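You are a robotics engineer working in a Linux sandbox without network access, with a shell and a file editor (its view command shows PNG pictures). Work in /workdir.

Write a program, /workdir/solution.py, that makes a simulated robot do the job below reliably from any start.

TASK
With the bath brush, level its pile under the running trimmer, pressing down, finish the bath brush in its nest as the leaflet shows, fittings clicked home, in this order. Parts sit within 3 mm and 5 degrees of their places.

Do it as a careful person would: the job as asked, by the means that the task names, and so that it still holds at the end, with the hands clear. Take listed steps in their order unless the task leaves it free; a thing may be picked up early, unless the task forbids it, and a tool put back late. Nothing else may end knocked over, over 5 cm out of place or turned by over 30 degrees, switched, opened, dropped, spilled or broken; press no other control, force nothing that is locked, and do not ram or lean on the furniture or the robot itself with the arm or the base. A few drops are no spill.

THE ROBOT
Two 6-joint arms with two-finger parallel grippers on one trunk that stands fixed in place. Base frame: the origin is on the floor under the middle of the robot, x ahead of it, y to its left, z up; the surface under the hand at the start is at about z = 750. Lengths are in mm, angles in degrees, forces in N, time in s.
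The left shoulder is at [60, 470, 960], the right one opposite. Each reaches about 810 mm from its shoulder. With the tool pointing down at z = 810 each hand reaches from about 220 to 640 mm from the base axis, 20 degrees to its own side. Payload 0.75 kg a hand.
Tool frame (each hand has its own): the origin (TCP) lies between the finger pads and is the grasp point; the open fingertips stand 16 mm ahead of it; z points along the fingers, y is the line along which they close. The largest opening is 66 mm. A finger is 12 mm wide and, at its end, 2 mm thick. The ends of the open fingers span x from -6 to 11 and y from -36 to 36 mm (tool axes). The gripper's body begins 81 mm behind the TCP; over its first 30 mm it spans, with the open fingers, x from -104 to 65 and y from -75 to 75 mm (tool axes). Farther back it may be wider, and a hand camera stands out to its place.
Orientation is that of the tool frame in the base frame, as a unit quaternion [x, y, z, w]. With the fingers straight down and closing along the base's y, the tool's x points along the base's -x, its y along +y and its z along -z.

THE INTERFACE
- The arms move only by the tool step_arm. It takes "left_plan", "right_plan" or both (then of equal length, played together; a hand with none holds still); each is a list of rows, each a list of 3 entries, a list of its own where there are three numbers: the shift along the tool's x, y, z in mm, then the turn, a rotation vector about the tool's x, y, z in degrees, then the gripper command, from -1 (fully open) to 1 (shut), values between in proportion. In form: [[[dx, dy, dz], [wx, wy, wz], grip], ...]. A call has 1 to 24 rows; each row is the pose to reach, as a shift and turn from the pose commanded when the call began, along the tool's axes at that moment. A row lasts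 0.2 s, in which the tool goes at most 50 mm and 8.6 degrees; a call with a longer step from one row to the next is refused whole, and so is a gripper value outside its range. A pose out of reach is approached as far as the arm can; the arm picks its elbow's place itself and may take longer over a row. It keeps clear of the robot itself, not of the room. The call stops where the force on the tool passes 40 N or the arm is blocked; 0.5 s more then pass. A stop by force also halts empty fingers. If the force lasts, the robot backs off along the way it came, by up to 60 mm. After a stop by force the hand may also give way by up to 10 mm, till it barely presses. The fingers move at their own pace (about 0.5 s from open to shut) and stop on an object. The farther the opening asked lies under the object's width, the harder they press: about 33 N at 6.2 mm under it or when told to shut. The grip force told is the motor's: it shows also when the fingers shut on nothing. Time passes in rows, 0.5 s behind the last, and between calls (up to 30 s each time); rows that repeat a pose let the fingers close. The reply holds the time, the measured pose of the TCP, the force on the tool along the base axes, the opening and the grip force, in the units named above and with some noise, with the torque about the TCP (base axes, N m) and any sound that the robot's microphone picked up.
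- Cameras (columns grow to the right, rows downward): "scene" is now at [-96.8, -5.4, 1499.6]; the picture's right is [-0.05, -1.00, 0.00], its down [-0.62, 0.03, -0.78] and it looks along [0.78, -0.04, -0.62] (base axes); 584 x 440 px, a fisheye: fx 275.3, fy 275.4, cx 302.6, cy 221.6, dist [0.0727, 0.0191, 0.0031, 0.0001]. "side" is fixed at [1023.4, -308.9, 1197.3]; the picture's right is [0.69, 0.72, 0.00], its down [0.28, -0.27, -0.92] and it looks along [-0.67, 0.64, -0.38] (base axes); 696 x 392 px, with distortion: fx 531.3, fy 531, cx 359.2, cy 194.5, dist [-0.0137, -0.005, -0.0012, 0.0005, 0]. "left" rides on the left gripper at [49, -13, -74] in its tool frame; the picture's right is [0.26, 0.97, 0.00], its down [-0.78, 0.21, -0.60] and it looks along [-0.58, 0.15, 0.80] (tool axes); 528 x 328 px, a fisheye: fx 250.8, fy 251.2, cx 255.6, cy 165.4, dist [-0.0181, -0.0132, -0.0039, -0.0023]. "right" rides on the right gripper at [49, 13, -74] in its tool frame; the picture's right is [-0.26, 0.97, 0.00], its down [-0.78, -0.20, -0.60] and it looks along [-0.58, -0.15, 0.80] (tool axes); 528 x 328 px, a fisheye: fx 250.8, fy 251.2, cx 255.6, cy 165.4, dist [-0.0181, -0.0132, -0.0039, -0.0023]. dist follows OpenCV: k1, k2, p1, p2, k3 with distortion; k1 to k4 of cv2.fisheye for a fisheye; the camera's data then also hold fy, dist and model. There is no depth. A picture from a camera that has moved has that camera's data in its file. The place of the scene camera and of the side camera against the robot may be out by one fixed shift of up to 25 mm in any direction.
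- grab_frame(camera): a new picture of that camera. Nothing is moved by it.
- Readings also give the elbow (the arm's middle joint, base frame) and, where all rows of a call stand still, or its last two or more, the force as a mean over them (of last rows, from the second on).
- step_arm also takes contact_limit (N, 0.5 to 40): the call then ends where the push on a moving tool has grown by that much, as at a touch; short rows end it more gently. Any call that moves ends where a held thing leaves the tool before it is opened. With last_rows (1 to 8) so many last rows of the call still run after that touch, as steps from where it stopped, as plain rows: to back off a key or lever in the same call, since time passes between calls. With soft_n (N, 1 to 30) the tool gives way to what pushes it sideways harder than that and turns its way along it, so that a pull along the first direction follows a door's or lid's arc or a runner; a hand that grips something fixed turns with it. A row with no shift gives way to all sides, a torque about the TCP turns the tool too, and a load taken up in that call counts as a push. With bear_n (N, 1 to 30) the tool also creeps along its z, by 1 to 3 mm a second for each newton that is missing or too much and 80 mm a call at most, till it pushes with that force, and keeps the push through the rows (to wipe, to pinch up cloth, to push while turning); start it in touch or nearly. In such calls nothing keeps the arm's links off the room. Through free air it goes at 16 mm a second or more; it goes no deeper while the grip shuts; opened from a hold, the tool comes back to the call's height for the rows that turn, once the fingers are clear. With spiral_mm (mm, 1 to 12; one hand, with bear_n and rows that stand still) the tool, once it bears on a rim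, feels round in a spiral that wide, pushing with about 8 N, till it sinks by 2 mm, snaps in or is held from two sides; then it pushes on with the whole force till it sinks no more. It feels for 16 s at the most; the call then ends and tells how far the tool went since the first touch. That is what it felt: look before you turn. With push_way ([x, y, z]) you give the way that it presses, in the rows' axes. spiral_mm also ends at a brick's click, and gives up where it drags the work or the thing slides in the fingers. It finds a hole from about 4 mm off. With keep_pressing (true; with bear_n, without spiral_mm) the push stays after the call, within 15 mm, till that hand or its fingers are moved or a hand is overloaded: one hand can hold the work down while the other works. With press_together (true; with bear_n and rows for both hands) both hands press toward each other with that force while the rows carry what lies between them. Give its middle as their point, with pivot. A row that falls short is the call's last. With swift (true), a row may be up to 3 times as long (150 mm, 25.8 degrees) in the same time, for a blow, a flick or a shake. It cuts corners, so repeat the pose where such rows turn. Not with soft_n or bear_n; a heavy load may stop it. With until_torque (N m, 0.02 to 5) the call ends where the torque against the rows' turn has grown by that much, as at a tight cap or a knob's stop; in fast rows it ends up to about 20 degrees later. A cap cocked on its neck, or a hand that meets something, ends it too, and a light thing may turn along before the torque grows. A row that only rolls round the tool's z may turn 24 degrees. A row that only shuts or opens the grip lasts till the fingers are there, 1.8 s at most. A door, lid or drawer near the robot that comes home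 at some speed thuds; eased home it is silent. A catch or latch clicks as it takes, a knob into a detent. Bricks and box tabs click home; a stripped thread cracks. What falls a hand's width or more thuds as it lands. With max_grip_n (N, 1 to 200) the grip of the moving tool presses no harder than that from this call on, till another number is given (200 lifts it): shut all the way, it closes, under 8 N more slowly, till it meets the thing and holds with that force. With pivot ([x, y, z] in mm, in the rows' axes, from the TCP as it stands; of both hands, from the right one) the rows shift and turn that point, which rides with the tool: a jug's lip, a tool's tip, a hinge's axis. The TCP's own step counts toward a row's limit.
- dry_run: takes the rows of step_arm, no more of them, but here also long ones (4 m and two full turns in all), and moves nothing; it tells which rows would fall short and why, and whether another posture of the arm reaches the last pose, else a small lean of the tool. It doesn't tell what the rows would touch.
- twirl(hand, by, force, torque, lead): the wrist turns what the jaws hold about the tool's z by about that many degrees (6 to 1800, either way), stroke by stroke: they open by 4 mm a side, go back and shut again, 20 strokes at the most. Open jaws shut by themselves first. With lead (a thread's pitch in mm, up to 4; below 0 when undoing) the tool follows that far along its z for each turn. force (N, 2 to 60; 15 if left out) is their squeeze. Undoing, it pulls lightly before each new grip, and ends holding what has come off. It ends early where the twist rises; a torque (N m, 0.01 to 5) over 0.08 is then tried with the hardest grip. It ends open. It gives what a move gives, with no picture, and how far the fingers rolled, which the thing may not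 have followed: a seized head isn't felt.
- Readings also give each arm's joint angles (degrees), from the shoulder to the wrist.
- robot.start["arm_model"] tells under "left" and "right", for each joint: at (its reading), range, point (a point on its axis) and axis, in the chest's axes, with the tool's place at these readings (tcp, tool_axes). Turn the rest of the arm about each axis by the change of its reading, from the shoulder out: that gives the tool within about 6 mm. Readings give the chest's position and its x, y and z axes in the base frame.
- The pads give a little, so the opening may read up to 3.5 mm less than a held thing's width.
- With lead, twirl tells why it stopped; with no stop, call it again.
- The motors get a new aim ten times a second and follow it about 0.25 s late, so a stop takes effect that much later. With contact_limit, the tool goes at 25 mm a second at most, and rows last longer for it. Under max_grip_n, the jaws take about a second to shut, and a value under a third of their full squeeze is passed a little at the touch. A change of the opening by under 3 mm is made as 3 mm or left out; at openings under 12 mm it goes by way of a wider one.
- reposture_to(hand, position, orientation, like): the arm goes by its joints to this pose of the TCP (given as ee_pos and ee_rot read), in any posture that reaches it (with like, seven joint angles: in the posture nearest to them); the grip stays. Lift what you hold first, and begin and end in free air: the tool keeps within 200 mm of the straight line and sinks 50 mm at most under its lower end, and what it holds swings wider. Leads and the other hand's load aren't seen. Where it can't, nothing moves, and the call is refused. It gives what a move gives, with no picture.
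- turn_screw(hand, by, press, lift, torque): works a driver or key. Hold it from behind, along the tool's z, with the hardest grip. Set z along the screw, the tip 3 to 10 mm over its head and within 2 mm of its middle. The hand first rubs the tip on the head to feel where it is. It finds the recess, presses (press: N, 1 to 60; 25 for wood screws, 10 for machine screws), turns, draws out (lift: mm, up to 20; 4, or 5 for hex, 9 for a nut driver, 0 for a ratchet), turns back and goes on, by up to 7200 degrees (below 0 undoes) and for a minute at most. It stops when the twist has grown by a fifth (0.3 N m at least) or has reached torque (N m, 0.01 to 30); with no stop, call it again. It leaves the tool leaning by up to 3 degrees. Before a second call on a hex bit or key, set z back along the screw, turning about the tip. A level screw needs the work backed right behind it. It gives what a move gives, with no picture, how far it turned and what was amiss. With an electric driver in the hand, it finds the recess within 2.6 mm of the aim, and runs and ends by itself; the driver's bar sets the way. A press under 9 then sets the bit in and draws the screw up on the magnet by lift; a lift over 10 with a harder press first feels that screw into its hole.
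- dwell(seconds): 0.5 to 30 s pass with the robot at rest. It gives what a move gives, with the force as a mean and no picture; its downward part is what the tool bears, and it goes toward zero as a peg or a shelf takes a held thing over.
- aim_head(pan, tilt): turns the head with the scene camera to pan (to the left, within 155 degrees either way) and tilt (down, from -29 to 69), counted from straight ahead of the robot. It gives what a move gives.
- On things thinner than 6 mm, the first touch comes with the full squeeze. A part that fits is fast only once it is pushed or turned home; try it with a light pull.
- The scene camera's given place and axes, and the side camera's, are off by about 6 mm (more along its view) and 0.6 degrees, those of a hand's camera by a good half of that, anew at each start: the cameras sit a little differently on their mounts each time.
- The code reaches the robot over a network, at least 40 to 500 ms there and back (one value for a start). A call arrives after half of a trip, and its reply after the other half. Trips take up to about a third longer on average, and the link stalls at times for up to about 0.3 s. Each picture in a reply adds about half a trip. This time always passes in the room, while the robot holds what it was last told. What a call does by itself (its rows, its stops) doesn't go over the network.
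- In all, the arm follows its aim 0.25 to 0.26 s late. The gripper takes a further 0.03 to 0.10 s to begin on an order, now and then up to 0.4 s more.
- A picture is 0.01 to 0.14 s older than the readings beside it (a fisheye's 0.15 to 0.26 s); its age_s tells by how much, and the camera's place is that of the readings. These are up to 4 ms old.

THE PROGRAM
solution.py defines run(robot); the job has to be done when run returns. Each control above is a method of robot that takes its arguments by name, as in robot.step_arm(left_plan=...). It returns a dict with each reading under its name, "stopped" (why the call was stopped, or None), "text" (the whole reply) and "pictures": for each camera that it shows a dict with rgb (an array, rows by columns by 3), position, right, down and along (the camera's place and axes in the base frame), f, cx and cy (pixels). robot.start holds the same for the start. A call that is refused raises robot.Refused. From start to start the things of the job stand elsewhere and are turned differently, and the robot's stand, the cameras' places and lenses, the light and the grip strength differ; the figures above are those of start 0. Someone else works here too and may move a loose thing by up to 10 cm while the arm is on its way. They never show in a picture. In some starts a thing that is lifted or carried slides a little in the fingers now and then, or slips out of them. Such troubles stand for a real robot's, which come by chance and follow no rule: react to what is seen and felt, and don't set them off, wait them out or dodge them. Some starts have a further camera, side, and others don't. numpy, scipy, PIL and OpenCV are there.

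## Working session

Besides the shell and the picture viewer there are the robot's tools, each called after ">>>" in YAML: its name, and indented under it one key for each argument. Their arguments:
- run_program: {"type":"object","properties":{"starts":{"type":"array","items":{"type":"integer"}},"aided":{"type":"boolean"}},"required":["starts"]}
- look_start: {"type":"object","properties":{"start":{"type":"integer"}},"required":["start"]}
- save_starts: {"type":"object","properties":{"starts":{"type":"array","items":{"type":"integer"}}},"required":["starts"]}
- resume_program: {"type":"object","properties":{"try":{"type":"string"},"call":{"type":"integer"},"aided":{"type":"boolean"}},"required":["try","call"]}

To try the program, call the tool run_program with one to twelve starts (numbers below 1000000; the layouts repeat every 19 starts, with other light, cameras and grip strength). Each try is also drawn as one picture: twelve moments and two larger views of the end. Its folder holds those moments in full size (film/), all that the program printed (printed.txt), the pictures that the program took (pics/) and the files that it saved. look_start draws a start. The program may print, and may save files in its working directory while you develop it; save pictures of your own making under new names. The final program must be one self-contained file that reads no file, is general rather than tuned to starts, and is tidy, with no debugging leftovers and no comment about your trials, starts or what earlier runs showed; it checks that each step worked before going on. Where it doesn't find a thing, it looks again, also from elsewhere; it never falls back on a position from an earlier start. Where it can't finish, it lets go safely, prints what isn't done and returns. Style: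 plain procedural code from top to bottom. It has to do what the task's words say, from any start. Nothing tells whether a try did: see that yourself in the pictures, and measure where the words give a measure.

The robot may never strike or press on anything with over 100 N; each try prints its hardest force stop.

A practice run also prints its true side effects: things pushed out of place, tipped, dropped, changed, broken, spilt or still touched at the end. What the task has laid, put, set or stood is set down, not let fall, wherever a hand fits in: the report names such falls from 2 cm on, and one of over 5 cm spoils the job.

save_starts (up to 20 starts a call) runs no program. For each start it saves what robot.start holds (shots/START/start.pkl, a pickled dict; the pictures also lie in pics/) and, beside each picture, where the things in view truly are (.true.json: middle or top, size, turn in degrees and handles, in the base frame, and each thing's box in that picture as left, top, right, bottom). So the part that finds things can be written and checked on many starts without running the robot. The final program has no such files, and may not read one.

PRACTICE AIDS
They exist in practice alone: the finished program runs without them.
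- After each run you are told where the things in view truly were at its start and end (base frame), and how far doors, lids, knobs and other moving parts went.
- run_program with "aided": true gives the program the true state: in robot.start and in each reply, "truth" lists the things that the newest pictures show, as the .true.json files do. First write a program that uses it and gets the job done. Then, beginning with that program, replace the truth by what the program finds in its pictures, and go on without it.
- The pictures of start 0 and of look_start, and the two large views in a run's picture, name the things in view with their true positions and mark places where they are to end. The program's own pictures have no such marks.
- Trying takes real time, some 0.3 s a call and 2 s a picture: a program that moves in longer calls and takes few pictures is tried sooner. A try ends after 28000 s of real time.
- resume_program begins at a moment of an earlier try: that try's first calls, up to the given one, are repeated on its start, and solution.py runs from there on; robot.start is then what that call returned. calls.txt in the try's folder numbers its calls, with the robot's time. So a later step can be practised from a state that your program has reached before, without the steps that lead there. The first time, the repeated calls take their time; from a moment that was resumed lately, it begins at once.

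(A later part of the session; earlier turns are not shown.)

```bash
cd /workdir && cat src/p3_move.py src/p4_start.py
```

```text
# ---------------------------------------------------------------- the arms

UPPER, FORE, WRIST, KINK = 305.85, 300.0, 199.7, 11.23
LOW = np.array([-170, -95, 22, -80, -60, -165.0])
HIGH = np.array([170, 70, 160, 80, 122, 165.0])
STIFF = np.array([43, 265, 227, 10.6, 37, 10.4]) * 1000 * RAD  # N mm for each degree off the command
STICK = np.array([0.32, 0.6, 0.52, 0.15, 0.13, 0.25])  # degrees that friction holds a joint back
TIPS = np.array([4.7, 0, 13.6])  # from the TCP to the middle of the fingertips, the origin of a hand


def arm(h, q):
    """The tool in the axes of the shoulder, for one set of joint angles or many."""
    q, s = np.moveaxis(q, -1, 0), SIDE[h]
    return (turn('ZY', s * q[0], q[1] + KINK) @ up(UPPER) @ turn('Y', q[2] - KINK) @ up(FORE)
            @ turn('ZYZ', s * q[3], q[4], s * q[5]) @ up(WRIST))


def jacobian(h, q):
    return np.array([gap(T) for T in inv(arm(h, q)) @ arm(h, q + np.eye(6) / 100)]).T * 100


def misreading(h):
    return S['x'][S['nodes'][h + ' joints']['at']]


def hand_at(h, q):
    """Where the hand truly is when its joints read q."""
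    return world(h + ' shoulder') @ arm(h, q + misreading(h)) @ between(h + ' joints', h)


def joints_for(h, T):
    """What the joints have to read for the hand to be truly at T (one pose or many)."""
    T = inv(world(h + ' shoulder')) @ T @ between(h, h + ' joints')
    x, y, z = np.moveaxis(T[..., :3, 3] - WRIST * T[..., :3, 2], -1, 0)
    d = np.clip(np.sqrt(x * x + y * y + z * z), 10, UPPER + FORE - 1.5)
    waist, slope = heading((x, y)), heading((z, np.hypot(x, y)))
    u = np.arccos((UPPER ** 2 + d * d - FORE ** 2) / (2 * UPPER * d)) / RAD
    f = np.arccos((FORE ** 2 + d * d - UPPER ** 2) / (2 * FORE * d)) / RAD
    M, s = inv(turn('ZY', waist, slope + f)) @ T, SIDE[h]
    # A nearly straight wrist does not swing sideways; the waist makes up for that.
    a, b = M[..., 0, 2], M[..., 1, 2]
    roll = heading((a * a + 0.03 * np.exp(-25 * a * a), a * b))
    M = turn('Z', -roll) @ M
    waist = waist + heading((norm(T[..., :2, 3], axis=-1), WRIST * M[..., 1, 2]))
    q = [s * waist, slope - u - KINK, u + f + KINK, s * roll,
         heading((M[..., 2, 2], M[..., 0, 2])), s * heading((M[..., 1, 1], M[..., 1, 0]))]
    return np.stack(q, -1) - misreading(h)


def strain(q):
    """By how many degrees the joints lie outside their working range."""
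    return (np.maximum(LOW - q, 0) + np.maximum(q - HIGH, 0)).sum(-1)


def shortfall(h, q, T):
    """By how much the joint angles q miss the pose T or their working range."""
    return strain(q) + norm((hand_at(h, q) - T)[..., :3, :] * (20, 20, 20, 1), axis=(-2, -1))


def give(h, q, force, point=TIPS):
    """How far the joints yield to a force (room axes) at a point of the tool."""
    f = arm(h, q + misreading(h))[:3, :3].T @ force
    return np.r_[f / RAD, np.cross(point, f)] @ jacobian(h, q + misreading(h)) / STIFF


def poised(h, q):
    """The command under which the joints rest at q, bent by the weight of the arm and its load."""
    upper, fore = np.sin((q[1] + KINK) * RAD), np.sin((q[1] + q[2]) * RAD)
    sag = np.array([0, 0.85 * upper + 0.25 * fore, 0.3 * fore, 0, 0, 0]) + give(h, q, (0, 0, -3), (-15, 0, -90))
    if held(h) == 'brush':
        sag += give(h, q, (0, 0, -1.2), put(between(h + ' joints', 'brush'), (55, 0, 10)))
    return q - sag - S['lag'][h]


def note_pose(h, T, q):
    """Take over a reading of the tool's pose; it is finer than the joints' own readings q."""
    J, w = jacobian(h, q), np.array([1, 1, 1, 0.3, 0.3, 0.3])
    miss = gap(inv(S['nodes'][h + ' shoulder']['T'] @ arm(h, q)) @ T)
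    q = q + np.linalg.solve(J.T * w @ J + 0.02 * np.eye(6), J.T * w @ miss)
    keep = np.exp(-norm(q - S['q'].get(h, q)) / 60 - 0.01)
    doubt(h, np.sqrt(1 - keep ** 2) * np.array([1, 1, 1, 0.25, 0.25, 0.25]), keep)
    S['q'][h] = q


def note(reply):
    S['reply'] = reply
    heard = reply['text'].partition('heard')[2].partition('\n')[0]
    S['clicked'] |= 'snap' in heard or 'click' in heard
    for h in HANDS:
        T = frame(reply[h + '_ee_pos'], Rot.from_quat(reply[h + '_ee_rot']).as_matrix())
        note_pose(h, T, np.delete(reply[h + '_joint angles'], 2))
        for sign, side in (('-', -1), ('+', 1)):
            place(f'{h} finger {sign}', h, flat(y=side * width(h) / 2), (0.1, 0.4, 0.1, 0.2, 0.1, 0.1))


def width(h):
    return S['reply'][h + '_width']


def held(h):
    return next((name for name in LAID_OUT if S['nodes'].get(name, {}).get('parent') == h), None)


def play(h, commands, **options):
    """Send joint commands, one for each row. False if the arm was stopped."""
    aims = [S['aim'][h]]
    for q in commands:
        step = gap(inv(arm(h, aims[-1])) @ arm(h, q))
        aims += list(np.linspace(aims[-1], q, 2 + int(max(norm(step[:3]) / 48, norm(step[3:]) / 8.3)))[1:])
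    for i in range(0, len(aims) - 1, 24):
        poses = arm(h, np.array(aims[i:i + 25]))
        rows = [[d[:3].tolist(), d[3:].tolist(), S['grip'][h]] for d in map(gap, inv(poses[0]) @ poses[1:])]
        note(S['robot'].step_arm(**{h + '_plan': rows}, **options))
        if S['reply']['stopped'] or 'out of reach' in S['reply']['text'] or 'bear_n' in options:
            S['aim'][h] = S['q'][h]
            S['adrift'].add(h)
            return False
    S['aim'][h] = aims[-1]
    return True


def anchor(h):
    """Rows count from the last command, which a stop changes: set it anew, in free air."""
    if h in S['adrift']:
        S['adrift'].remove(h)
        S['aim'][h] = poised(h, S['q'][h])
        T = S['nodes'][h + ' shoulder']['T'] @ arm(h, S['aim'][h])
        note(S['robot'].reposture_to(hand=h, position=T[:3, 3].tolist(), like=list(S['reply'][h + '_joint angles']),
                                     orientation=Rot.from_matrix(T[:3, :3]).as_quat().tolist()))


def paced(h, path, speed):
    """A joint path cut into rows that start and end softly; speed is a share of the fastest."""
    T = arm(h, path)
    turned = Rot.from_matrix((inv(T[:-1]) @ T[1:])[:, :3, :3]).magnitude() / RAD
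    step = np.max([norm(np.diff(T[:, :3, 3], axis=0), axis=1) / 42, turned / 7.5,
                   abs(np.diff(path, axis=0)).max(1) / 9], axis=0)
    done = np.r_[0, np.cumsum(step / speed + 1e-6)]
    pace = np.ones(1) if done[-1] < 0.5 else np.r_[0.5, np.ones(int(done[-1] - 0.25)), 0.55, 0.2]
    at = np.cumsum(pace) / pace.sum() * done[-1]
    return np.stack([np.interp(at, done, joint) for joint in path.T], 1)


def drive(h, path, speed=1.0, push=(0, 0, 0), learn=0.0):
    """Make the joints read along the path, while the fingertips push with a force (room axes).

    In free air, the share learn of the miss goes to correct later commands.
    """
    last, way, commands = S['q'][h], np.zeros(6), []
    rows = paced(h, np.vstack([last, path]), speed)
    S['lag'][h] *= np.exp(-abs(rows[-1] - last) / 80)
    for q in rows:
        moved = abs(q - last) > 0.05
        way, last = np.where(moved, np.sign(q - last), way), np.where(moved, q, last)
        commands.append(poised(h, q) + STICK * way + give(h, q, push))
    free = play(h, commands + commands[-1:])
    if free:
        S['lag'][h] += learn * np.clip(S['q'][h] - rows[-1], -0.8, 0.8) * abs(way)
    return free


def press(h, q, force):
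    """Bear down on what the hand touches when its joints read q."""
    load = give(h, q, (0, 0, -force))
    aim = poised(h, q) + load + STICK * np.tanh(load / 0.3)
    return play(h, np.linspace(S['aim'][h], aim, 4)[[1, 2, 3, 3]])


def line(h, *poses):
    """The joint path that takes the hand straight from pose to pose."""
    start, steps = world(h), []
    for T in poses:
        steps += [start @ nudge(gap(inv(start) @ T) * t) for t in np.linspace(0.1, 1, 10)]
        start = T
    path = joints_for(h, np.array(steps))
    if shortfall(h, path, np.array(steps)).max() > strain(S['q'][h]) + 20:
        raise Trouble(f'the {h} arm cannot reach')
    return path


def settle(h, T, within, tries=3):
    """Correct the hand till it stands at T."""
    for _ in range(tries):
        path = line(h, T)
        miss = gap(inv(hand_at(h, path[-1])) @ world(h))
        if norm(miss * (1, 1, 1, 0.4, 0.4, 0.6)) < within or not drive(h, path, 0.3, learn=0.3):
            break


def lift(h, by):
    drive(h, line(h, up(by) @ world(h)), 0.4)
    anchor(h)


def jaws(h, opening):
    """Open or shut the fingers, with no push left on the arm."""
    S['grip'][h] = float(np.clip(1 - opening / 33, -1, 1))
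    play(h, [poised(h, S['q'][h])] * 3)


# ---------------------------------------------------------------- keeping clear

FINGER_BALLS = np.array([[2.5, 1, -3, 3], [-2.5, 1, -3, 3], [4, 3, -13, 4], [-5, 3, -13, 4], [5, 7, -25, 6],
                         [-8, 6, -25, 6], [6, 11, -39, 8], [-11, 9, -39, 8], [8, 15, -56, 12], [-15, 13, -56, 11],
                         [11, 15, -70, 13], [-17, 15, -70, 13], [-2, 15, -87, 20]])
BODY_BALLS = np.array([[-4, y, -110, 23] for y in (-58, -30, 0, 30, 58)] + [[-4, 0, z, 36] for z in (-143, -178, -213)]
                      + [[-87, 0, -117, 31], [-54, 0, -138, 22]], float)
PART_BALLS = {'brush': [[x, y, z, 14] for z in (14, 33) for x, y, _ in ring(31, 0, n=8)]
                       + [[x, y, 9, 9] for x in range(57, 196, 26) for y in (-8, 8)],
              'grip': [[x, y, 5.5, 5.5] for x in (-36, 0, 36) for y in (-7, 7)]}


def obstacles(without=None, above=0):
    """The faces of all bulk in the room that reaches above a level, ten for each body."""
    bodies = []
    for name in ['room'] + S['shown']:
        if name != without and not any(rides_on(name, h) for h in HANDS):
            T = world(name)
            bodies += [np.resize(part['planes'], (10, 4)) @ inv(T) for part in BULK[kind(name)]
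                       if put(T, part['v'])[:, 2].max() > above]
    return np.float32(bodies).transpose(1, 0, 2)


def hand_balls(h, opening, name=None, T=None):
    """Balls (x, y, z, radius) that fill the hand, and the part that it holds at T."""
    one = FINGER_BALLS + (0, opening / 2, 0, 0)
    balls = [BODY_BALLS, one, one * (1, -1, 1, 1), [[44, 13 * SIDE[h], -88, 22]]]
    if name:
        part = np.array(PART_BALLS.get(name, [[0, 0, 4, 4]]), float)
        balls.append(np.c_[put(T, part[:, :3]), part[:, 3]])
    return np.vstack(balls)


def room_round(T, balls, faces):
    """The least room round the balls, for each of many poses."""
    P = np.float32((T @ np.c_[balls[:, :3], np.ones(len(balls))].T).transpose(1, 0, 2).reshape(4, -1))
    outside = faces[0] @ P
    for face in faces[1:]:
        np.maximum(outside, face @ P, out=outside)
    return (outside.min(0).reshape(len(T), -1) - balls[:, 3]).min(1)


def clearance(h, q, balls, faces):
    """The least room round the hand and the forearm, for each of many sets of joint angles."""
    waist, shoulder, elbow = (q + misreading(h)).T[:3]
    forearm = (world(h + ' shoulder') @ turn('ZY', SIDE[h] * waist, shoulder + KINK) @ up(UPPER)
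               @ turn('Y', elbow - KINK))
    along = np.array([[0, 0, z, 25 if z else 34] for z in range(0, 300, 30)])
    return np.minimum(room_round(hand_at(h, q), balls, faces), room_round(forearm, along, faces))


def route(h, start, goal):
    """A joint path, bent as far as is needed to keep clear of the room."""
    name, t = held(h), np.linspace(0, 1, 25)
    opening = max(width(h), 33 * (1 - S['grip'][h]))
    balls, faces = hand_balls(h, opening, name, name and local(name)), obstacles()
    straight = np.linspace(start, goal, len(t))
    waves = np.sin(np.pi * np.outer(t, (1, 2, 3))) / (1, 2, 3)
    ends = clearance(h, straight[[0, -1]], balls, faces)
    climb = min(150, norm(goal - start))
    wanted = np.minimum(25, np.minimum(ends[0] + climb * t, ends[1] + climb * (1 - t)) - 2)
    bends = np.zeros((1, 3, 6))
    for k in range(20):
        paths = straight + waves @ bends
        short = np.maximum(wanted - clearance(h, paths.reshape(-1, 6), balls, faces).reshape(-1, len(t)), 0)
        cost = norm(np.diff(paths, axis=1), axis=2).sum(1) + (short ** 2).sum(1) / 3 + 10 * strain(paths).sum(1)
        order = np.argsort(cost)[:5]
        if short[order[0]].max() < 5 and (k == 0 or k > 4):
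            break
        fresh = S['rng'].normal(size=(45, 3, 6)) * (1, 1, 1, 0, 1, 0.5) * (2 + climb / 12) * 0.88 ** k
        bends = np.vstack([bends[order], S['rng'].choice(bends[order], 45) + fresh])
    if (wanted - short[order[0]]).min() < min(3, ends.min() - 5):
        raise Trouble(f'no free way for the {h} arm')
    return paths[order[0]]


def travel(h, T, speed=1.0):
    """Go to a pose through free air."""
    goal = joints_for(h, T)
    if shortfall(h, goal, T) > 20:
        raise Trouble(f'the {h} arm cannot reach')
    anchor(h)
    if not drive(h, route(h, S['q'][h], goal), speed, learn=0.3):
        raise Trouble(f'the {h} arm was stopped on its way')


# ---------------------------------------------------------------- the first look round

REST = np.array([75, -30, 108, 0, 95, 30.0])


def wake(robot):
    """Start the filter, draw both arms back, and learn how the hands' cameras see the fingers."""
    S.update(robot=robot, nodes={}, x=np.zeros(0), cov=np.zeros((0, 0)), shown=[], q={}, aim={}, adrift=set(HANDS),
             grip=dict.fromkeys(HANDS, -1.0), lag={h: np.zeros(6) for h in HANDS}, clicked=False,
             rng=np.random.default_rng(0))
    start = robot.start
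    place('scene camera', 'room', camera_pose(start['pictures']['scene']), (14, 14, 14, 0.5, 0.5, 0.5))
    for h in HANDS:
        hand = frame(start[h + '_ee_pos'], Rot.from_quat(start[h + '_ee_rot']).as_matrix()) @ frame(TIPS)
        place(h + ' shoulder', 'room', flat(60, -470 * SIDE[h], 960), (2, 2, 2, 0.2, 0.2, 0))
        place(h + ' joints', h + ' shoulder', None, (1.3, 1.5, 2.5, 2.8, 2.5, 3))
        place(h + ' flange', h + ' joints', frame(TIPS), (1.2, 1.2, 1.5, 0.3, 0.3, 0))
        place(h, h + ' flange', np.eye(4), (1, 1, 1, 0.25, 0.25, 0.25))
        place(h + ' camera', h, inv(hand) @ camera_pose(start['pictures'][h]), (2.3, 2.3, 4.8, 0.3, 0.3, 0.3))
    note(start)
    for h in HANDS:
        # The joints' errors largely cancel at the fingertips.
        J = (adjoint(inv(world(h))) @ twists(h))[:3]
        S['cov'] -= S['cov'] @ J.T @ inv(J @ S['cov'] @ J.T + 50 * np.eye(3)) @ J @ S['cov']
        seen = see_fingers(h, 0.72)
        anchor(h)
        drive(h, np.linspace(S['q'][h] - (0, 10, 0, 0, 0, 0), REST, 20))
        if not (seen or see_fingers(h, 0.6) or see_fingers(h, 0.3)):
            raise Trouble(f'the {h} camera does not show the fingers')


def see_fingers(h, enough):
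    pic = picture(h)
    before = belief()
    if min(fit(pic, [h + ' finger -', h + ' finger +'], h, 2000).values()) < enough:
        restore(before)
        return False
    doubt(h + ' camera', (0.3, 0.3, 1, 0, 0, 0))
    return True


def rest(h):
    if abs(S['q'][h] - REST).max() > 5:
        travel(h, hand_at(h, REST))


def survey():
    """Find the board, the trimmer and the leaflet with the head's camera."""
    for pan, tilt in ((12, 44), (0, 52), (28, 40), (-20, 44)):
        note(S['robot'].aim_head(pan=pan, tilt=tilt))
        before, pic = belief(), picture('scene')
        boards = [T @ turn('Z', yaw) for T in patches(pic, 'wood', BOARD_Z) for yaw in (0, 180)]
        if seek(pic, 'board', boards, (15, 15, 0, 0, 0, 3), 0.72) > 0.45:
            trimmers = [flat(*T[:2, 3] - (0, y), TRIMMER_Z)
                        for T in patches(pic, 'green', TRIMMER_Z + 60) for y in (270, 190)]
            if seek(pic, 'trimmer', trimmers, (45, 45, 1, 0.1, 0.1, 4), 0.5, n=2000) > 0.42:
                break
        restore(before)
    else:
        raise Trouble('the board or the trimmer is not to be seen')
    x, y = world('board')[:2, 3]
    beside = flat(x - 95, y + 500, BENCH_Z)
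    if seek(pic, 'leaflet', [beside] * 2, (25, 30, 0, 0, 0, 5), 0.5) < 0.25:
        place('leaflet', 'room', beside @ flat(y=-20))
    for name, spot in LAID_OUT.items():
        place(name, 'board', flat(*spot), (1, 1, 0.1, 0.1, 0.1, 1))
    fit(pic, [name for name in S['shown'] if 'finger' not in name])
```

```bash
cd /workdir && cat src/p5_job.py src/dev.py fake.py setup_lay.py lab.py
```

```text
# ---------------------------------------------------------------- taking and setting down

# Where a part is held, how far up the fingers, how wide it is there, by which step the hand
# may be turned round it, and by which turn it looks the same again.
GRASP = {'brush': ((78, 0, 10), 5, 34, 180, 360), 'grip': ((0, 0, 8), 3.5, 24, 180, 180),
         'rivet': ((0, 0, 25.3), 3, 11.5, 15, 15), 'pad': ((0, 0, 15.7), 3, 19.5, 15, 15),
         'eyelet': ((0, 0, 19.9), 3, 18, 15, 15), 'loop': ((0, 0, 24.5), 6, 4.5, 180, 180)}


def across(name):
    return GRASP[kind(name)][2]


def grasp_pose(point, bite, yaw, tilt):
    return flat(*point, yaw) @ turn('Y', 180 - tilt) @ up(bite)


def hindrance(h, T, opening, faces):
    """How far each of many poses is out of reach or cramped, and its joint angles."""
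    q, balls = joints_for(h, T), hand_balls(h, opening)
    balls[:, 3] += np.clip(-0.15 * balls[:, 2] - 2, -2, 12)
    return 10 * shortfall(h, q, T) + 10 * np.maximum(-clearance(h, q, balls, faces), 0), q


def awkwardness(h, T, opening, faces):
    """How badly each of many poses suits fine work, and its joint angles."""
    cost, q = hindrance(h, T, opening, faces)
    straight = np.maximum(60 - q[:, 2], 0) ** 2 + np.maximum(35 - q[:, 4], 0) ** 2
    return cost + 180 - lean(T) + straight / 15 + abs(q[:, 3]) / 3 + abs(q[:, 5]) / 30, q


def choose(name, goal):
    """The hand and the grasp that suit both taking and putting, and that grasp as seen from the goal."""
    point, bite, _, step, alike = GRASP[kind(name)]
    yaw, tilt = (a.ravel() for a in np.meshgrid(np.arange(0, 360, step), np.arange(-40, 41, 8)))
    G, faces, options = grasp_pose(point, bite, yaw, tilt), obstacles(name), []
    for h in HANDS:
        (a, qa), (b, qb) = (awkwardness(h, T @ G, across(name) + 16, faces) for T in (world(name), goal))
        cost = 0.6 * a[:, None] + b + 0.08 * abs(qa[:, None] - qb).max(2) + 0.04 * abs(qa - S['q'][h]).max(1)[:, None]
        cost[(tilt[:, None] != tilt) | ((yaw[:, None] - yaw) % alike != 0)] = np.inf
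        i, j = np.unravel_index(cost.argmin(), cost.shape)
        options.append((cost[i, j], h, G[i], G[j]))
    return min(options, key=lambda option: option[0])[1:]


def look(h, rough=None):
    if held(h):
        doubt(held(h), (0.3, 0.3, 0.3, 1, 1, 0.3))
    return fit(picture(h), rough=rough)


def spot(h, name, rough=None):
    """Make sure that a part is where it is believed to be."""
    if look(h, rough)[name] < 0.2:
        raise Lost(f'the {name} is not where it was')


def watch(h, rough=None):
    """Make sure that the hand still holds its part, and see how."""
    name = held(h)
    if not -3.8 < width(h) - across(name) < 2:
        raise Lost(f'the {name} is not in the fingers')
    look(h, rough)


def take(h, name, G, as_held=None, above=45):
    """Grasp a part at G. One that looks the same when turned counts as grasped at as_held."""
    rest(HANDS[h == 'left'])
    S['grip'][h] = 1 - (across(name) + 22) / 33
    travel(h, up(above) @ world(name) @ G)
    spot(h, name, S['nodes'][name]['parent'])
    drive(h, line(h, up(4) @ world(name) @ G), 0.5, learn=0.4)
    spot(h, name)
    settle(h, world(name) @ G, 2 if name == 'brush' else 1.3)
    T = between(h, name) @ G
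    jaws(h, 0)
    place(name, h, flat(y=-T[1, 3]) @ T @ inv(G if as_held is None else as_held), (0.6, 0.6, 0.5, 1, 1, 1))
    watch(h)


def over(h, parent, seat, by):
    """The pose of the hand that brings its part so far over a seat."""
    return up(by) @ world(parent) @ seat @ inv(local(held(h)))


def carry(h, parent, seat, by):
    lift(h, 22)
    travel(h, over(h, parent, seat, by), 0.6)
    watch(h, 'trimmer' if parent == 'trimmer' else 'board')


def aim(h, parent, seat, by, within):
    drive(h, line(h, over(h, parent, seat, by + 2)), 0.3, learn=0.4)
    watch(h)
    settle(h, over(h, parent, seat, by), within)


def let_go(h, parent, level=None, rise=25):
    """Open the fingers and lift them off. A part on a level face lies flat on it."""
    name = held(h)
    T = between(parent, name)
    if level is None:
        place(name, parent, T, (1, 1, 1, 1.5, 1.5, 1.5))
    else:
        place(name, parent, flat(*T[:2, 3], level, heading(T[:, 0])), (1.5, 1.5, 0.2, 0.2, 0.2, 1))
    jaws(h, across(name) + 16)
    lift(h, rise)
    spot(h, name)


def set_down(h, parent, seat, force, rise=25):
    drive(h, line(h, over(h, parent, seat, 0)), 0.1, (0, 0, -force))
    let_go(h, parent, seat[2, 3], rise)


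def offset(name, parent, seat):
    return gap(inv(seat) @ between(parent, name))


# ---------------------------------------------------------------- levelling the pile

CARRYING = grasp_pose((140, 0, 6), 0, 180, 45)
DEPTH = 42.0  # how far the middle of the head is to pass the drum
TABLE_SIDES = solid(None, TABLE + (0, 0, 500), TABLE - (0, 0, 500))['planes']


def outward(parent, x, y):
    """Poses of the brush on the board or the trimmer's table, with its handle to the left shoulder."""
    back = between(parent, 'left shoulder')[:, 3]
    return flat(x, y, 0, heading((back[0] - x, back[1] - y)))


def backing(T):
    """How far poses (trimmer's axes) lie inside the edge of its table."""
    return -(T[..., 3] @ TABLE_SIDES.T).max(-1)


def turning_place():
    """A free place on the board where the left hand can hold the brush from behind."""
    x, y = (a.ravel() for a in np.meshgrid(np.arange(-180, 181, 8.0), np.arange(-72, 73, 8.0)))
    seats = outward('board', x, y)
    body = np.array([[0, 0, 4, 42]] + [[along, 0, 4, 18] for along in range(50, 190, 15)])
    room = room_round(world('board') @ seats, body, obstacles('brush', BOARD_Z + 4))
    overhang = (abs(seats @ (90, 0, 0, 1))[:, :2] - (229, 109)).max(1)
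    cost, q = hindrance('left', world('board') @ seats @ CARRYING, 56, obstacles('brush'))
    cost += np.maximum(22 - room, 0) ** 2 + np.maximum(overhang + 10, 0) ** 2 + abs(y) / 20 + abs(q[:, 2] - 125) / 3
    return seats[cost.argmin()]


def plan_stroke():
    """The grasp at the handle's end and the track of the head with which the arm reaches far enough.

    The fingertips should be over the table, so that pressing does not tip the brush, while the
    camera, which then hangs lower than the table, stays clear of it.
    """
    xs, ys = np.linspace(-60, DEPTH, 7), np.arange(-40, 49, 2.0)
    x, y = (a.ravel() for a in np.meshgrid(xs, ys))
    seats, faces, options = outward('trimmer', x, y), obstacles('brush'), []
    for along in (172, 178, 184):
        for tilt in range(60, 81, 5):
            G = grasp_pose((along, 0, 10), 0, 180, tilt)
            cost, q = hindrance('left', world('trimmer') @ seats @ G, 34, faces)
            cost += np.maximum(50 - q[:, 2], 0) ** 2 / 10 + np.maximum(10 - backing(seats @ G), 0) ** 2 / 20 + y * y / 50
            cost = cost.reshape(len(ys), -1)
            options.append((cost.min(0).sum() + 4 * along + tilt, G, np.c_[xs, ys[cost.argmin(0)]]))
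    _, G, track = min(options, key=lambda option: option[0])
    seats = outward('trimmer', *track[0]) @ flat(np.arange(150.0))
    return G, track, seats[backing(seats @ flat(90)) > 0][-1]


def slide(G, head, force):
    """Slide the brush over the trimmer's table, bearing down as hard as will not tip it over the edge."""
    T = outward('trimmer', *head) @ G
    force = min(force, 70 / max(5 - backing(T), 1))
    T = world('trimmer') @ T
    way = (T - world('left'))[:2, 3]
    return drive('left', line('left', T), 0.12, np.r_[0.3 * (force + 1) * way / (norm(way) + 2), -force])


def to_trimmer():
    seat = turning_place()
    h, G, _ = choose('brush', world('board') @ seat)
    take(h, 'brush', G)
    carry(h, 'board', seat, 14)
    set_down(h, 'board', seat, 2)
    take('left', 'brush', CARRYING)
    seat = plan_stroke()[2]
    carry('left', 'trimmer', seat, 45)
    seat = plan_stroke()[2]
    aim('left', 'trimmer', seat, 8, 4)
    set_down('left', 'trimmer', seat, 0.5)


def level_pile():
    to_trimmer()
    G, track, seat = plan_stroke()
    take('left', 'brush', G, above=25)
    for head in [track[0], *track, track[-1], *track[-2::-1]]:
        slide(G, head, 5)
    slide(G, track[0], 0.5)
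    slide(G, seat[:2, 3], 0.5)
    watch('left')
    let_go('left', 'trimmer', 0)


def lay_in_nest():
    take('left', 'brush', CARRYING, above=25)
    seat = turning_place()
    carry('left', 'board', seat, 25)
    aim('left', 'board', seat, 10, 4)
    set_down('left', 'board', seat, 2)
    h, G, _ = choose('brush', world('board') @ NEST)
    take(h, 'brush', G)
    carry(h, 'board', NEST, 18)
    aim(h, 'board', NEST, 9, 1.2)
    set_down(h, 'board', NEST, 2)


# ---------------------------------------------------------------- finishing the brush

# For each fitting: what takes it, where its foot is when it is home, and how deep that is.
SEATS = {**{f'rivet {k + 2}': ('grip', flat(k * RIVET_PITCH, 0, -11.8), 22.8) for k in (-1, 0, 1)},
         'pad': ('brush', flat(PAD_X, 0, 6.3), 11.7), 'eyelet': ('brush', flat(EYELET_X, 0, 0.7), 17.3),
         'loop': ('brush', flat(EYELET_X, 0, 9.1), 14), 'grip': ('brush', flat(GRIP_X, 0, HANDLE_TOP), 2.5)}


def feel_in(h, force):
    """Let the robot feel for the hole under the held part and sink it."""
    down = -arm(h, S['aim'][h] + misreading(h))[2, :3]
    play(h, [S['aim'][h]] * 10, bear_n=force, spiral_mm=3, push_way=down.tolist())


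def click_home(h):
    q = S['q'][h]
    for force in (12, 20, 26, 32):
        if S['clicked'] or not press(h, q, force):
            break


def fit_part(name):
    parent, seat, depth = SEATS[name]
    h, G, as_held = choose(name, world(parent) @ seat)
    take(h, name, G, as_held)
    carry(h, parent, seat, depth + 14)
    S['clicked'] = False
    for _ in range(3):
        aim(h, parent, seat, depth + 2, 1.2)
        feel_in(h, 10)
        if offset(name, parent, seat)[2] < depth / 2:
            break
        lift(h, 12)
        watch(h)
    else:
        raise Trouble(f'the {name} does not go in')
    if name != 'grip':
        click_home(h)
    let_go(h, parent)
    if name != 'grip' and not S['clicked']:
        jaws(h, 0)
        top = world(parent) @ seat @ up(BULK[kind(name)][0]['v'][:, 2].max())
        T = frame(top[:3, 3], world(h)[:3, :3])
        settle(h, up(6) @ T, 1.2)
        drive(h, line(h, up(1) @ T), 0.1, (0, 0, -3))
        click_home(h)
        lift(h, 25)


def run(robot):
    wake(robot)
    survey()
    level_pile()
    lay_in_nest()
    for name in list(LAID_OUT)[1:]:
        fit_part(name)
    for h in HANDS:
        rest(h)
# ---------------------------------------------------------------- development only
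import pickle, time, traceback, base64, zlib, os
from PIL import Image
np.set_printoptions(precision=1, suppress=True, linewidth=220)
D = dict(n=0, log=[], states={}, pics={})
def say(*a): print(f"[{D['n']} {S.get('reply',{}).get('clock',0):.0f}s]", *a)
def extra(r): return ' | '.join(l[:260] for l in r['text'].split('\n') if l and not l.startswith(('left_','right_','chest','head','clock','stops so far')) and 'joints allow' not in l)
class Spy:
    def __init__(s, robot): s.r = robot; s.start = robot.start; s.Refused = robot.Refused
    def __getattr__(s, k):
        def call(**kw):
            D['states'][D['n']] = zlib.compress(pickle.dumps({a: ({x: y for x, y in b.items() if x != 'pictures'} if a == 'reply' else b) for a, b in S.items() if a != 'robot'}), 1)
            r = getattr(s.r, k)(**kw); D['n'] += 1
            D['log'].append((D['n'], k, kw, {a: b for a, b in r.items() if a != 'pictures'}))
            if k == 'grab_frame': D['pics'][D['n']] = r['pictures'][kw['camera']]
            elif extra(r): say('   TEXT', extra(r))
            if 'truth' in r: D['truth'] = r['truth']
            return r
        return call
def overlay(pic, tag=''):
    o = outline(pic, S['shown']); off, w = edges(pic, o, 2); k = 2
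    im = cv2.resize(np.ascontiguousarray(pic['rgb']), None, fx=k, fy=k, interpolation=cv2.INTER_CUBIC)
    for i, p in enumerate(o['uv']):
        cv2.circle(im, tuple(np.round(((p + .5) * k - .5) * 8).astype(int)), 7, (0, 255, 0) if abs(off[i]) < 1.3 and w[i] > .3 else (255, 0, 255), -1, cv2.LINE_AA, 3)
    Image.fromarray(im).save(f"fit{D['n']:03d}{tag}.jpg", quality=88)
_look = look
def look(h, *a, **k):
    global picture
    keep = picture
    def picture(c): D['pic'] = keep(c); return D['pic']
    try: r = _look(h, *a, **k)
    finally: picture = keep
    overlay(D['pic']); say('look', h[0], ' '.join(f"{k[0] + k[-1]}{v:.2f}" for k, v in r.items() if v > 0), ('held %s' % gap(between(held(h), h) @ turn('Y', 180))) if held(h) else '')
    return r
def tip(h): return world(h)[:3, 3]
def Fr(h): return np.array(S['reply'][h + '_ft_force']).round().astype(int)
_drive = drive
def drive(h, path, speed=1.0, push=(0, 0, 0), **k):
    r = _drive(h, path, speed, push, **k); q = np.atleast_2d(path)[-1]
    D['log'].append((D['n'], 'drive', h, q, S['q'][h].copy(), S['aim'][h].copy(), push if any(push) else None))
    say('drive', h[0], tip(h).round().astype(int), 'miss', tip(h) - hand_at(h, q)[:3, 3], 'F', Fr(h), 'w', width(h), 'q', S['q'][h].round().astype(int), *(['push', np.array(push)] if any(push) else []))
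    return r
_jaws = jaws
def jaws(h, *a, **k):
    p = tip(h); _jaws(h, *a, **k); say('jaws', a, k, width(h), S['reply'][h + '_finger_force'], 'moved', tip(h) - p)
def where(name):
    if name in SEATS: return offset(name, *SEATS[name][:2])
    return gap(between('trimmer', name)) if world(name)[2, 3] > 950 else offset(name, 'board', NEST)
def wrap(fn, info):
    f = globals()[fn]
    def g(*a, **k):
        try: r = f(*a, **k)
        except Trouble as e: say('>', fn, 'RAISED', repr(e)); raise
        say('>', fn, *info(r, *a, **k)); return r
    globals()[fn] = g
TN = {'brush': 'bath brush', 'grip': 'wooden grip', 'rivet': 'brass rivet', 'pad': 'red thumb pad', 'eyelet': 'steel eyelet', 'loop': 'white hanging loop', 'board': 'work board'}
MID = {'brush': (77, 0, 23), 'grip': (0, 0, 5.5), 'rivet': (0, 0, 13.8), 'pad': (0, 0, 9.7), 'eyelet': (0, 0, 11.2), 'loop': (0, 0, 17.7), 'board': (0, 0, -4)}
def true(name):
    c = put(world(name), MID[kind(name)]); L = [t for t in D.get('truth', []) if t['name'] == TN[kind(name)]]
    if not L: return ''
    t = min(L, key=lambda t: norm(t['centre'] - c))
    return f"TRUE {np.array(t['centre']).astype(int)} yaw {t.get('yaw')} tilt {t.get('tilt')} est-true {c - t['centre']}"
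wrap('take', lambda r, h, name, *a, **k: (h, name, 'in hand', gap(between(name, h) @ turn('Y', 180)), 'w', width(h), true(name)))
wrap('aim', lambda r, h, *a, **k: (held(h), where(held(h)), true(held(h))))
wrap('carry', lambda r, h, *a, **k: (held(h), 'in hand', gap(between(held(h), h) @ turn('Y', 180)), true(held(h))))
wrap('feel_in', lambda r, h, *a, **k: (held(h), where(held(h)), Fr(h), true(held(h))))
wrap('press', lambda r, h, q, f: (f, between('brush', h)[:3, 3], Fr(h), true(held(h)) if held(h) else ''))
wrap('slide', lambda r, G, head, f: (np.array(head), where('brush'), Fr('left'), true('brush')))
wrap('fit_part', lambda r, name: (name, 'clicked', S['clicked'], where(name), true(name)))
wrap('lay_in_nest', lambda r: (where('brush'), true('brush')))
wrap('set_down', lambda r, *a, **k: (where('brush'), true('brush')))
wrap('plan_stroke', lambda r: (r[0][0, 3], round(180 - lean(r[0])), r[1][:, 1], gap(r[2])))
wrap('turning_place', lambda r: (gap(r),))
wrap('choose', lambda r, name, goal: (name, r[0], 'tilt', round(180 - lean(r[1])), joints_for(r[0], world(name) @ r[1]).round(), joints_for(r[0], goal @ r[2]).round()))
_seek = seek
def seek(pic, name, *a, **k):
    r = _seek(pic, name, *a, **k); say('seek', name, round(r, 2), gap(world(name)) if name in S['nodes'] else None)
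    if name in S['nodes']: overlay(pic)
    return r
_run = globals().get('run')
def run(robot):
    robot = Spy(robot)
    try:
        if 'STATE' in globals():
            S.update(pickle.loads(zlib.decompress(base64.b64decode(STATE))), robot=robot); D['n'] = CALL
        (globals().get('trial') or _run)(robot)
    except Exception: print(traceback.format_exc())
    pickle.dump({k: D[k] for k in ('log', 'states', 'pics')}, open('dev.pkl', 'wb'))
    print(' ' * 3000)
"""kinematic stand-in: checks the program for crashes and planning failures, with no vision"""
import pickle,sys,time,json,os
import numpy as np
from b4 import machine
import bundle
src=open('solution.py').read(); os.makedirs('/tmp/fake',exist_ok=True)
LEAF=pickle.load(open('keep/leaf.pkl','rb')) if os.path.exists('keep/leaf.pkl') else {}
for n in map(int,sys.argv[2:]):
    g={}; exec(compile(src,'solution.py','exec'),g); S=g['S']; flat=g['flat']; inv=np.linalg.inv
    class R:
        Refused=RuntimeError
        def __init__(s):
            s.start=pickle.load(open(f'/workdir/shots/{n}/start.pkl','rb')); s.r=dict(s.start,text='')
        def set(s,h,q,dt):
            T=S['nodes'][h+' shoulder']['T']@g['arm'](h,q)
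            s.r=dict(s.r,**{h+'_ee_pos':T[:3,3],h+'_ee_rot':g['Rot'].from_matrix(T[:3,:3]).as_quat(),h+'_joint angles':np.insert(q,2,0),'clock':s.r['clock']+dt}); return s.r
        def reposture_to(s,hand,position,orientation,like): return s.set(hand,S['q'][hand],1.5)
        def step_arm(s,**kw):
            h='left' if 'left_plan' in kw else 'right'; rows=kw[h+'_plan']; P=[np.eye(4)]+[g['nudge'](np.r_[r[0],r[1]]) for r in rows]; json.dumps(kw)
            for a,b in zip(P,P[1:]):
                d=g['gap'](np.linalg.inv(a)@b); assert np.linalg.norm(d[:3])<=50 and np.linalg.norm(d[3:])<=8.6,d
            s.r[h+'_width']=max(33*(1-rows[-1][2]),S.get('fakew',0)); s.r['text']='heard: snap' if 'bear_n' in kw else ''
            return s.set(h,S['q'][h],.2*len(rows)+.8+6*('bear_n' in kw))
        def dwell(s,**k): return s.r
        def aim_head(s,**k): return s.r
    b=bundle.truth(n)['work board']
    def survey():
        g['place']('board','room',flat(*b['centre'][:2],766,b['yaw'])); g['place']('trimmer','room',machine(n)); g['place']('leaflet','room',LEAF.get(n,flat(b['centre'][0]-90,b['centre'][1]+485,750,2)))
        for k,v in g['LAID_OUT'].items(): g['place'](k,'board',flat(*v))
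    g['survey']=survey; g['look']=lambda h,*a,**k: dict.fromkeys(S['shown'],.9); g['see_fingers']=lambda *a: True
    d0=g['_drive']; worst=[99,None]
    def dr(h,path,*a,**k):
        name=g['held'](h); P=np.atleast_2d(path)
        if 'board' in S['nodes']:
            balls=g['hand_balls'](h,g['width'](h)); balls=balls[balls[:,2]<-45]
            c=g['clearance'](h,P,balls,g['obstacles']()).min()
            if c<worst[0]: worst[:]=c,g['D']['n'],name,P[-1].round()
        r=d0(h,path,*a,**k); g['note'](robot.set(h,P[-1],0)); return r
    g['_drive']=dr
    f0=g['feel_in']
    def feel(h,*a,**k):
        f0(h,*a,**k); p,seat,_=g['SEATS'][g['held'](h)]; g['note'](robot.set(h,g['joints_for'](h,g['over'](h,p,seat,0)),0))
    g['feel_in']=feel
    t0=g['take']
    def take(h,name,*a,**k): S['fakew']=g['across'](name); return t0(h,name,*a,**k)
    g['take']=take
    if os.path.exists('fake_extra.py'): exec(open('fake_extra.py').read())
    keys=sys.argv[1].split(',')
    def pr(*a,**k):
        t=' '.join(map(str,a))
        if t.strip() and (keys==['v'] or any(x in t for x in keys+['Trace','RAISED','Not done'])): print(t)
    robot=R(); os.chdir('/tmp/fake'); t=time.time(); print('== layout',n); g['print']=pr; g['run'](robot); print('cpu',round(time.time()-t,1),'clock',round(robot.r['clock']),'least room',worst); os.chdir('/workdir')
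exec(open('/workdir/lab.py').read())
from b4 import machine
import bundle
LEAF=pickle.load(open('/workdir/keep/leaf.pkl','rb'))
def layout(n):
    class R:
        start=pickle.load(open(f'/workdir/shots/{n}/start.pkl','rb'))
        def __getattr__(s,k): raise KeyError
    try: wake(R())
    except KeyError: pass
    b=bundle.truth(n)['work board']
    place('board','room',flat(*b['centre'][:2],766,b['yaw'])); place('trimmer','room',machine(n)); place('leaflet','room',LEAF.get(n,flat(b['centre'][0]-90,b['centre'][1]+485,750,2)))
    for k,v in LAID_OUT.items(): place(k,'board',flat(*v))
    for h in HANDS: S['q'][h]=REST.copy()
def culprit(h,T,opening,without='brush'):
    q=joints_for(h,T); balls=hand_balls(h,opening); out=[]
    for name in ['room']+S['shown']:
        if name==without or 'finger' in name: continue
        for i,part in enumerate(BULK[kind(name)]):
            f=np.float32([np.resize(part['planes'],(10,4))@inv(world(name))]).transpose(1,0,2)
            c=[room_round(hand_at(h,q)[None],b[None],f)[0] for b in balls]; j=int(np.argmin(c)); fa=clearance(h,q[None],np.array([[0,0,0,-999.]]),f)[0]
            out.append((round(float(min(c[j],fa))),name,i,'forearm' if fa<c[j] else tuple(int(v) for v in balls[j][:3])))
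    return q.round(),round(float(shortfall(h,q,T)),1),sorted(out,key=lambda o:o[0])[:3]
import pickle,zlib,glob,sys,time,os
exec(''.join(open(f).read() for f in sorted(glob.glob('/workdir/src/p[0-9]*.py'))))
np.set_printoptions(precision=2,suppress=True,linewidth=220)
def load(t): return pickle.load(open(f'/workdir/runs/{t}/dev.pkl','rb'))
def state(d,n): S.clear(); S.update(pickle.loads(zlib.decompress(d['states'][n])))
```

```bash
cd /workdir; cat x3.py; cat off2.py; ls runs/016_start4 runs/016_start10; cat runs/016_start4/printed.txt | cut -c1-220; cat runs/016_start10/printed.txt | cut -c1-220
```

```text
def trial(robot):
    wake(robot); survey()
    for h in HANDS: say(h,S['x'][S['nodes'][h+' camera']['at']])
    P=lambda: put(world('board'),(40,-10,0)); h='left' if P()[1]>0 else 'right'
    T=lambda dz: flat(*P()+(0,0,dz),heading(P()-world(h+' shoulder')[:3,3]))@turn('Y',180)
    S['grip'][h]=0.3; travel(h,T(55)); look(h,'board'); drive(h,line(h,T(8)),.5,learn=.4); look(h)
    drive(h,line(h,T(0)),.1,(0,0,-4)); say('TOUCH',between('board',h)[:3,3]); q=S['q'][h]; press(h,q,8); say('TOUCH8',between('board',h)[:3,3],Fr(h)); look(h); say('TOUCHL',between('board',h)[:3,3])
    say('MIS',h,misreading(h),S['x'][S['nodes'][h+' flange']['at']],true('board'))
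    lift(h,20)
exec(open('lab.py').read())
from PIL import Image
def over(pic,names,k=2):
    o = outline(pic, names); off, w = edges(pic, o, 2)
    im = cv2.resize(np.ascontiguousarray(pic['rgb']), None, fx=k, fy=k, interpolation=cv2.INTER_CUBIC)
    for i, p in enumerate(o['uv']):
        cv2.circle(im, tuple(np.round(((p + .5) * k - .5) * 8).astype(int)), 7, (0, 255, 0) if abs(off[i]) < 1.3 and w[i] > .3 else (255, 0, 255), -1, cv2.LINE_AA, 3)
    return im
class Rb:
    def __init__(s,p): s.p=p
    def grab_frame(s,camera): return dict(pictures={camera:s.p})
if __name__=='__main__':
  ims=[]
  for t in('011_start0','011_start15'):
    d=load(t)
    for n,k,kw,r in [l for l in d['log'] if l[1]=='grab_frame']:
        h=kw['camera']
        if h=='scene': continue
        state(d,n-1); S['robot']=Rb(d['pics'][n]); pic=picture(h)
        place(h+' camera',h,S['nodes'][h+' camera']['T'],(1.4, 1.4, 3.5, 0.3, 0.3, 0.3))
        F=[h+' finger -',h+' finger +']; sh=fit(pic,F,h)
        print(t,n,h,width(h),np.array(list(sh.values())),S['x'][S['nodes'][h+' camera']['at']],S['x'][S['nodes'][F[0]]['at']][1].round(2),S['x'][S['nodes'][F[1]]['at']][1].round(2))
        if n in(8,10): ims.append(over(pic,F,1.5))
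  Image.fromarray(np.vstack([np.hstack(ims[:2]),np.hstack(ims[2:4])])).save('/tmp/o1.png')
runs/016_start10:
calls.txt
dev.pkl
film
film.png
fit008.jpg
fit010.jpg
fit012.jpg
fit015.jpg
pics
printed.txt
solution.py

runs/016_start4:
calls.txt
dev.pkl
film
film.png
fit012.jpg
fit014.jpg
fit016.jpg
fit019.jpg
pics
printed.txt
solution.py
[3 4s] drive l [ 115  260 1099] miss [ 1.1  0.6 -0.3] F [ 2 -4  4] w 65.9 q [ 75 -30 108   0  95  30]
[8 9s] drive r [ 115 -259 1101] miss [1.2 0.8 1.1] F [2 5 4] w 65.9 q [ 75 -30 108   0  95  30]
[12 11s] seek board 0.75 [359.4  99.2 766.    0.    0.  -86. ]
[12 11s] seek trimmer 0.74 [882.3 106.1 989.8   0.1   0.    2. ]
[12 11s] seek leaflet 0.73 [209.6 546.8 750.    0.    0.    0.3]
[12 11s] left [-0.3 -0.3 12.3 -0.  -0.1  0.1]
[12 11s] right [-2.2  3.5  1.1 -0.1 -0.   0.1]
[13 15s] drive l [353  60 821] miss [ 0.7  0.3 -0.2] F [-6  8  1] w 22.6 q [54 39 75  0 66  0]
[14 15s] look l l-0.02 l+0.50 bd0.75 bh0.99 gp0.59 r10.76 pd0.50 et0.91 lp0.54 
[15 18s] drive l [358  58 778] miss [1.  0.2 3.6] F [-6  7  4] w 22.6 q [54 44 76  1 61 -1]
[16 18s] look l l-0.05 l+0.80 bd0.72 bh0.66 gp0.04 r10.72 pd0.70 et0.88 lp0.33 
[17 20s] drive l [360  55 777] miss [ 2.  -1.2 11.1] F [-6 10 18] w 22.4 q [54 45 75  1 61 -1] push [ 0  0 -4]
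[17 20s] TOUCH [41.3 -8.1 11.1]
[18 21s] > press 8 [206.1 -60.5  11.1] [ 1 -1 12] 
[18 21s] TOUCH8 [41.2 -8.1 11.1] [ 1 -1 12]
[19 21s] look l l-0.04 l+0.76 bd0.70 bh0.68 gp0.02 r10.70 pd0.49 et0.88 lp0.44 
[19 21s] TOUCHL [41.4 -7.5 11.1]
[19 21s] MIS left [ 0.3 -0.6 -0.4 -1.  -0.2  0.4] [ 0.1 -0.  -0.3 -0.  -0.   0. ] TRUE [362 100 762] yaw -86.0 tilt 0 est-true [ 2.8 -2.9  0. ]
[20 23s] drive l [360  54 796] miss [-0.4 -0.7 -1.6] F [ 2 -3 -3] w 22.6 q [54 43 74  1 64  0]
                                                                                                                                                                                                                            
[3 4s] drive l [ 114  261 1099] miss [ 0.1  1.  -0.3] F [ 2 -4  3] w 66.0 q [ 75 -30 108   0  95  30]
[6 8s] drive r [ 114 -261 1100] miss [ 0.3 -1.6  0.2] F [2 2 2] w 66.0 q [ 75 -30 108   0  95  30]
[8 9s] seek board 0.75 [407.8  21.7 766.    0.    0.  -89.6]
[8 9s] seek trimmer 0.72 [948.7  63.  990.1  -0.   -0.2   1.3]
[8 9s] seek leaflet 0.54 [338.6 530.1 750.    0.    0.   -5.4]
[8 9s] left [ 1.1 -0.2 -4.6 -0.1  0.1 -0.1]
[8 9s] right [ 3.4 -0.4 -3.8 -0.1  0.3 -0.2]
[9 14s] drive r [396 -21 824] miss [0.7 1.2 2.6] F [ -9 -12   0] w 22.9 q [53 51 52  0 77  0]
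[10 14s] look r r-0.95 r+0.60 bd0.86 lt1.00 bh0.89 r10.80 r20.75 pd0.96 et0.94 
[11 16s] drive r [388 -25 775] miss [ 0.4 -0.5  0.9] F [1 1 3] w 22.9 q [54 54 57 -1 70  3]
[12 16s] look r r-0.68 r+0.58 bd0.84 bh0.77 r10.82 pd0.81 et0.51 
[13 18s] drive r [388 -26 773] miss [ 0.6 -0.8  6.7] F [-6 -9 15] w 22.9 q [54 54 57 -1 70  3] push [ 0  0 -4]
[13 18s] TOUCH [40.8 -9.4  6.7]
[14 20s] > press 8 [205.2 -61.8   6.8] [ 2  5 12] 
[14 20s] TOUCH8 [40.9 -9.5  6.8] [ 2  5 12]
[15 20s] look r r-0.68 r+0.56 bd0.84 bh0.74 r10.82 pd0.69 et0.35 
[15 20s] TOUCHL [ 41.1 -10.3   7. ]
[15 20s] MIS right [-0.3 -0.6  0.3  1.2 -0.6 -3.3] [-0.1 -0.1 -0.  -0.  -0.   0. ] TRUE [394  13 762] yaw -89.0 tilt 0 est-true [2.8 1.6 0. ]
[16 21s] drive r [387 -27 790] miss [ 0.1 -0.2 -3.3] F [ 0  0 -5] w 22.9 q [54 52 57 -1 72  3]
                                                                                                                                                                                                                            
```

View /workdir/start0/pics/000_scene.png

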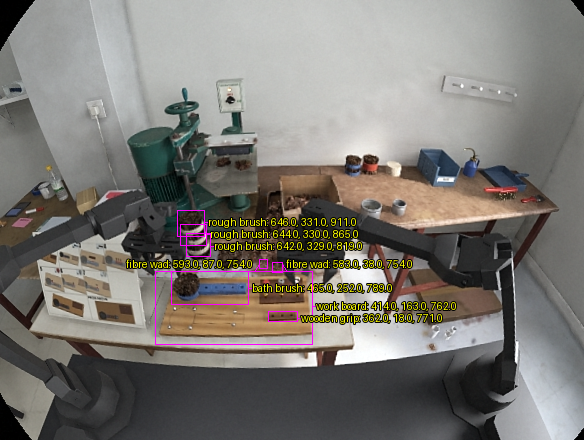

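```bash
cd /workdir && ls runs/016_start4/pics runs/016_start10/pics; python mont.py /tmp/m.png 2 0.75 runs/016_start4/fit014.jpg runs/016_start4/fit016.jpg runs/016_start10/fit010.jpg runs/016_start10/fit012.jpg; cat mont.py
```

```text
runs/016_start10/pics:
000_left.json
000_left.png
000_right.json
000_right.png
000_scene.json
000_scene.png
000_side.json
000_side.png
001_left.json
001_left.png
004_right.json
004_right.png
009_scene.json
009_scene.png
011_right.json
011_right.png
014_right.json
014_right.png
017_right.json
017_right.png

runs/016_start4/pics:
000_left.json
000_left.png
000_right.json
000_right.png
000_scene.json
000_scene.png
000_side.json
000_side.png
001_left.json
001_left.png
004_left.json
004_left.png
005_left.json
005_left.png
006_right.json
006_right.png
010_right.json
010_right.png
011_right.json
011_right.png
014_scene.json
014_scene.png
016_left.json
016_left.png
019_left.json
019_left.png
022_left.json
022_left.png
import sys
from PIL import Image, ImageDraw
# mont.py dst cols scale files...
d=sys.argv[1]; c=int(sys.argv[2]); k=float(sys.argv[3]); fs=sys.argv[4:]
ims=[Image.open(f).convert('RGB') for f in fs]
ims=[i.resize((int(i.width*k),int(i.height*k)),Image.LANCZOS) for i in ims]
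w=max(i.width for i in ims); h=max(i.height for i in ims)
M=Image.new('RGB',(w*c,h*((len(ims)+c-1)//c)))
for n,i in enumerate(ims):
    ImageDraw.Draw(i).text((3,3),fs[n][-32:],fill=(255,255,0))
    M.paste(i,(n%c*w,n//c*h))
M.save(d)
```

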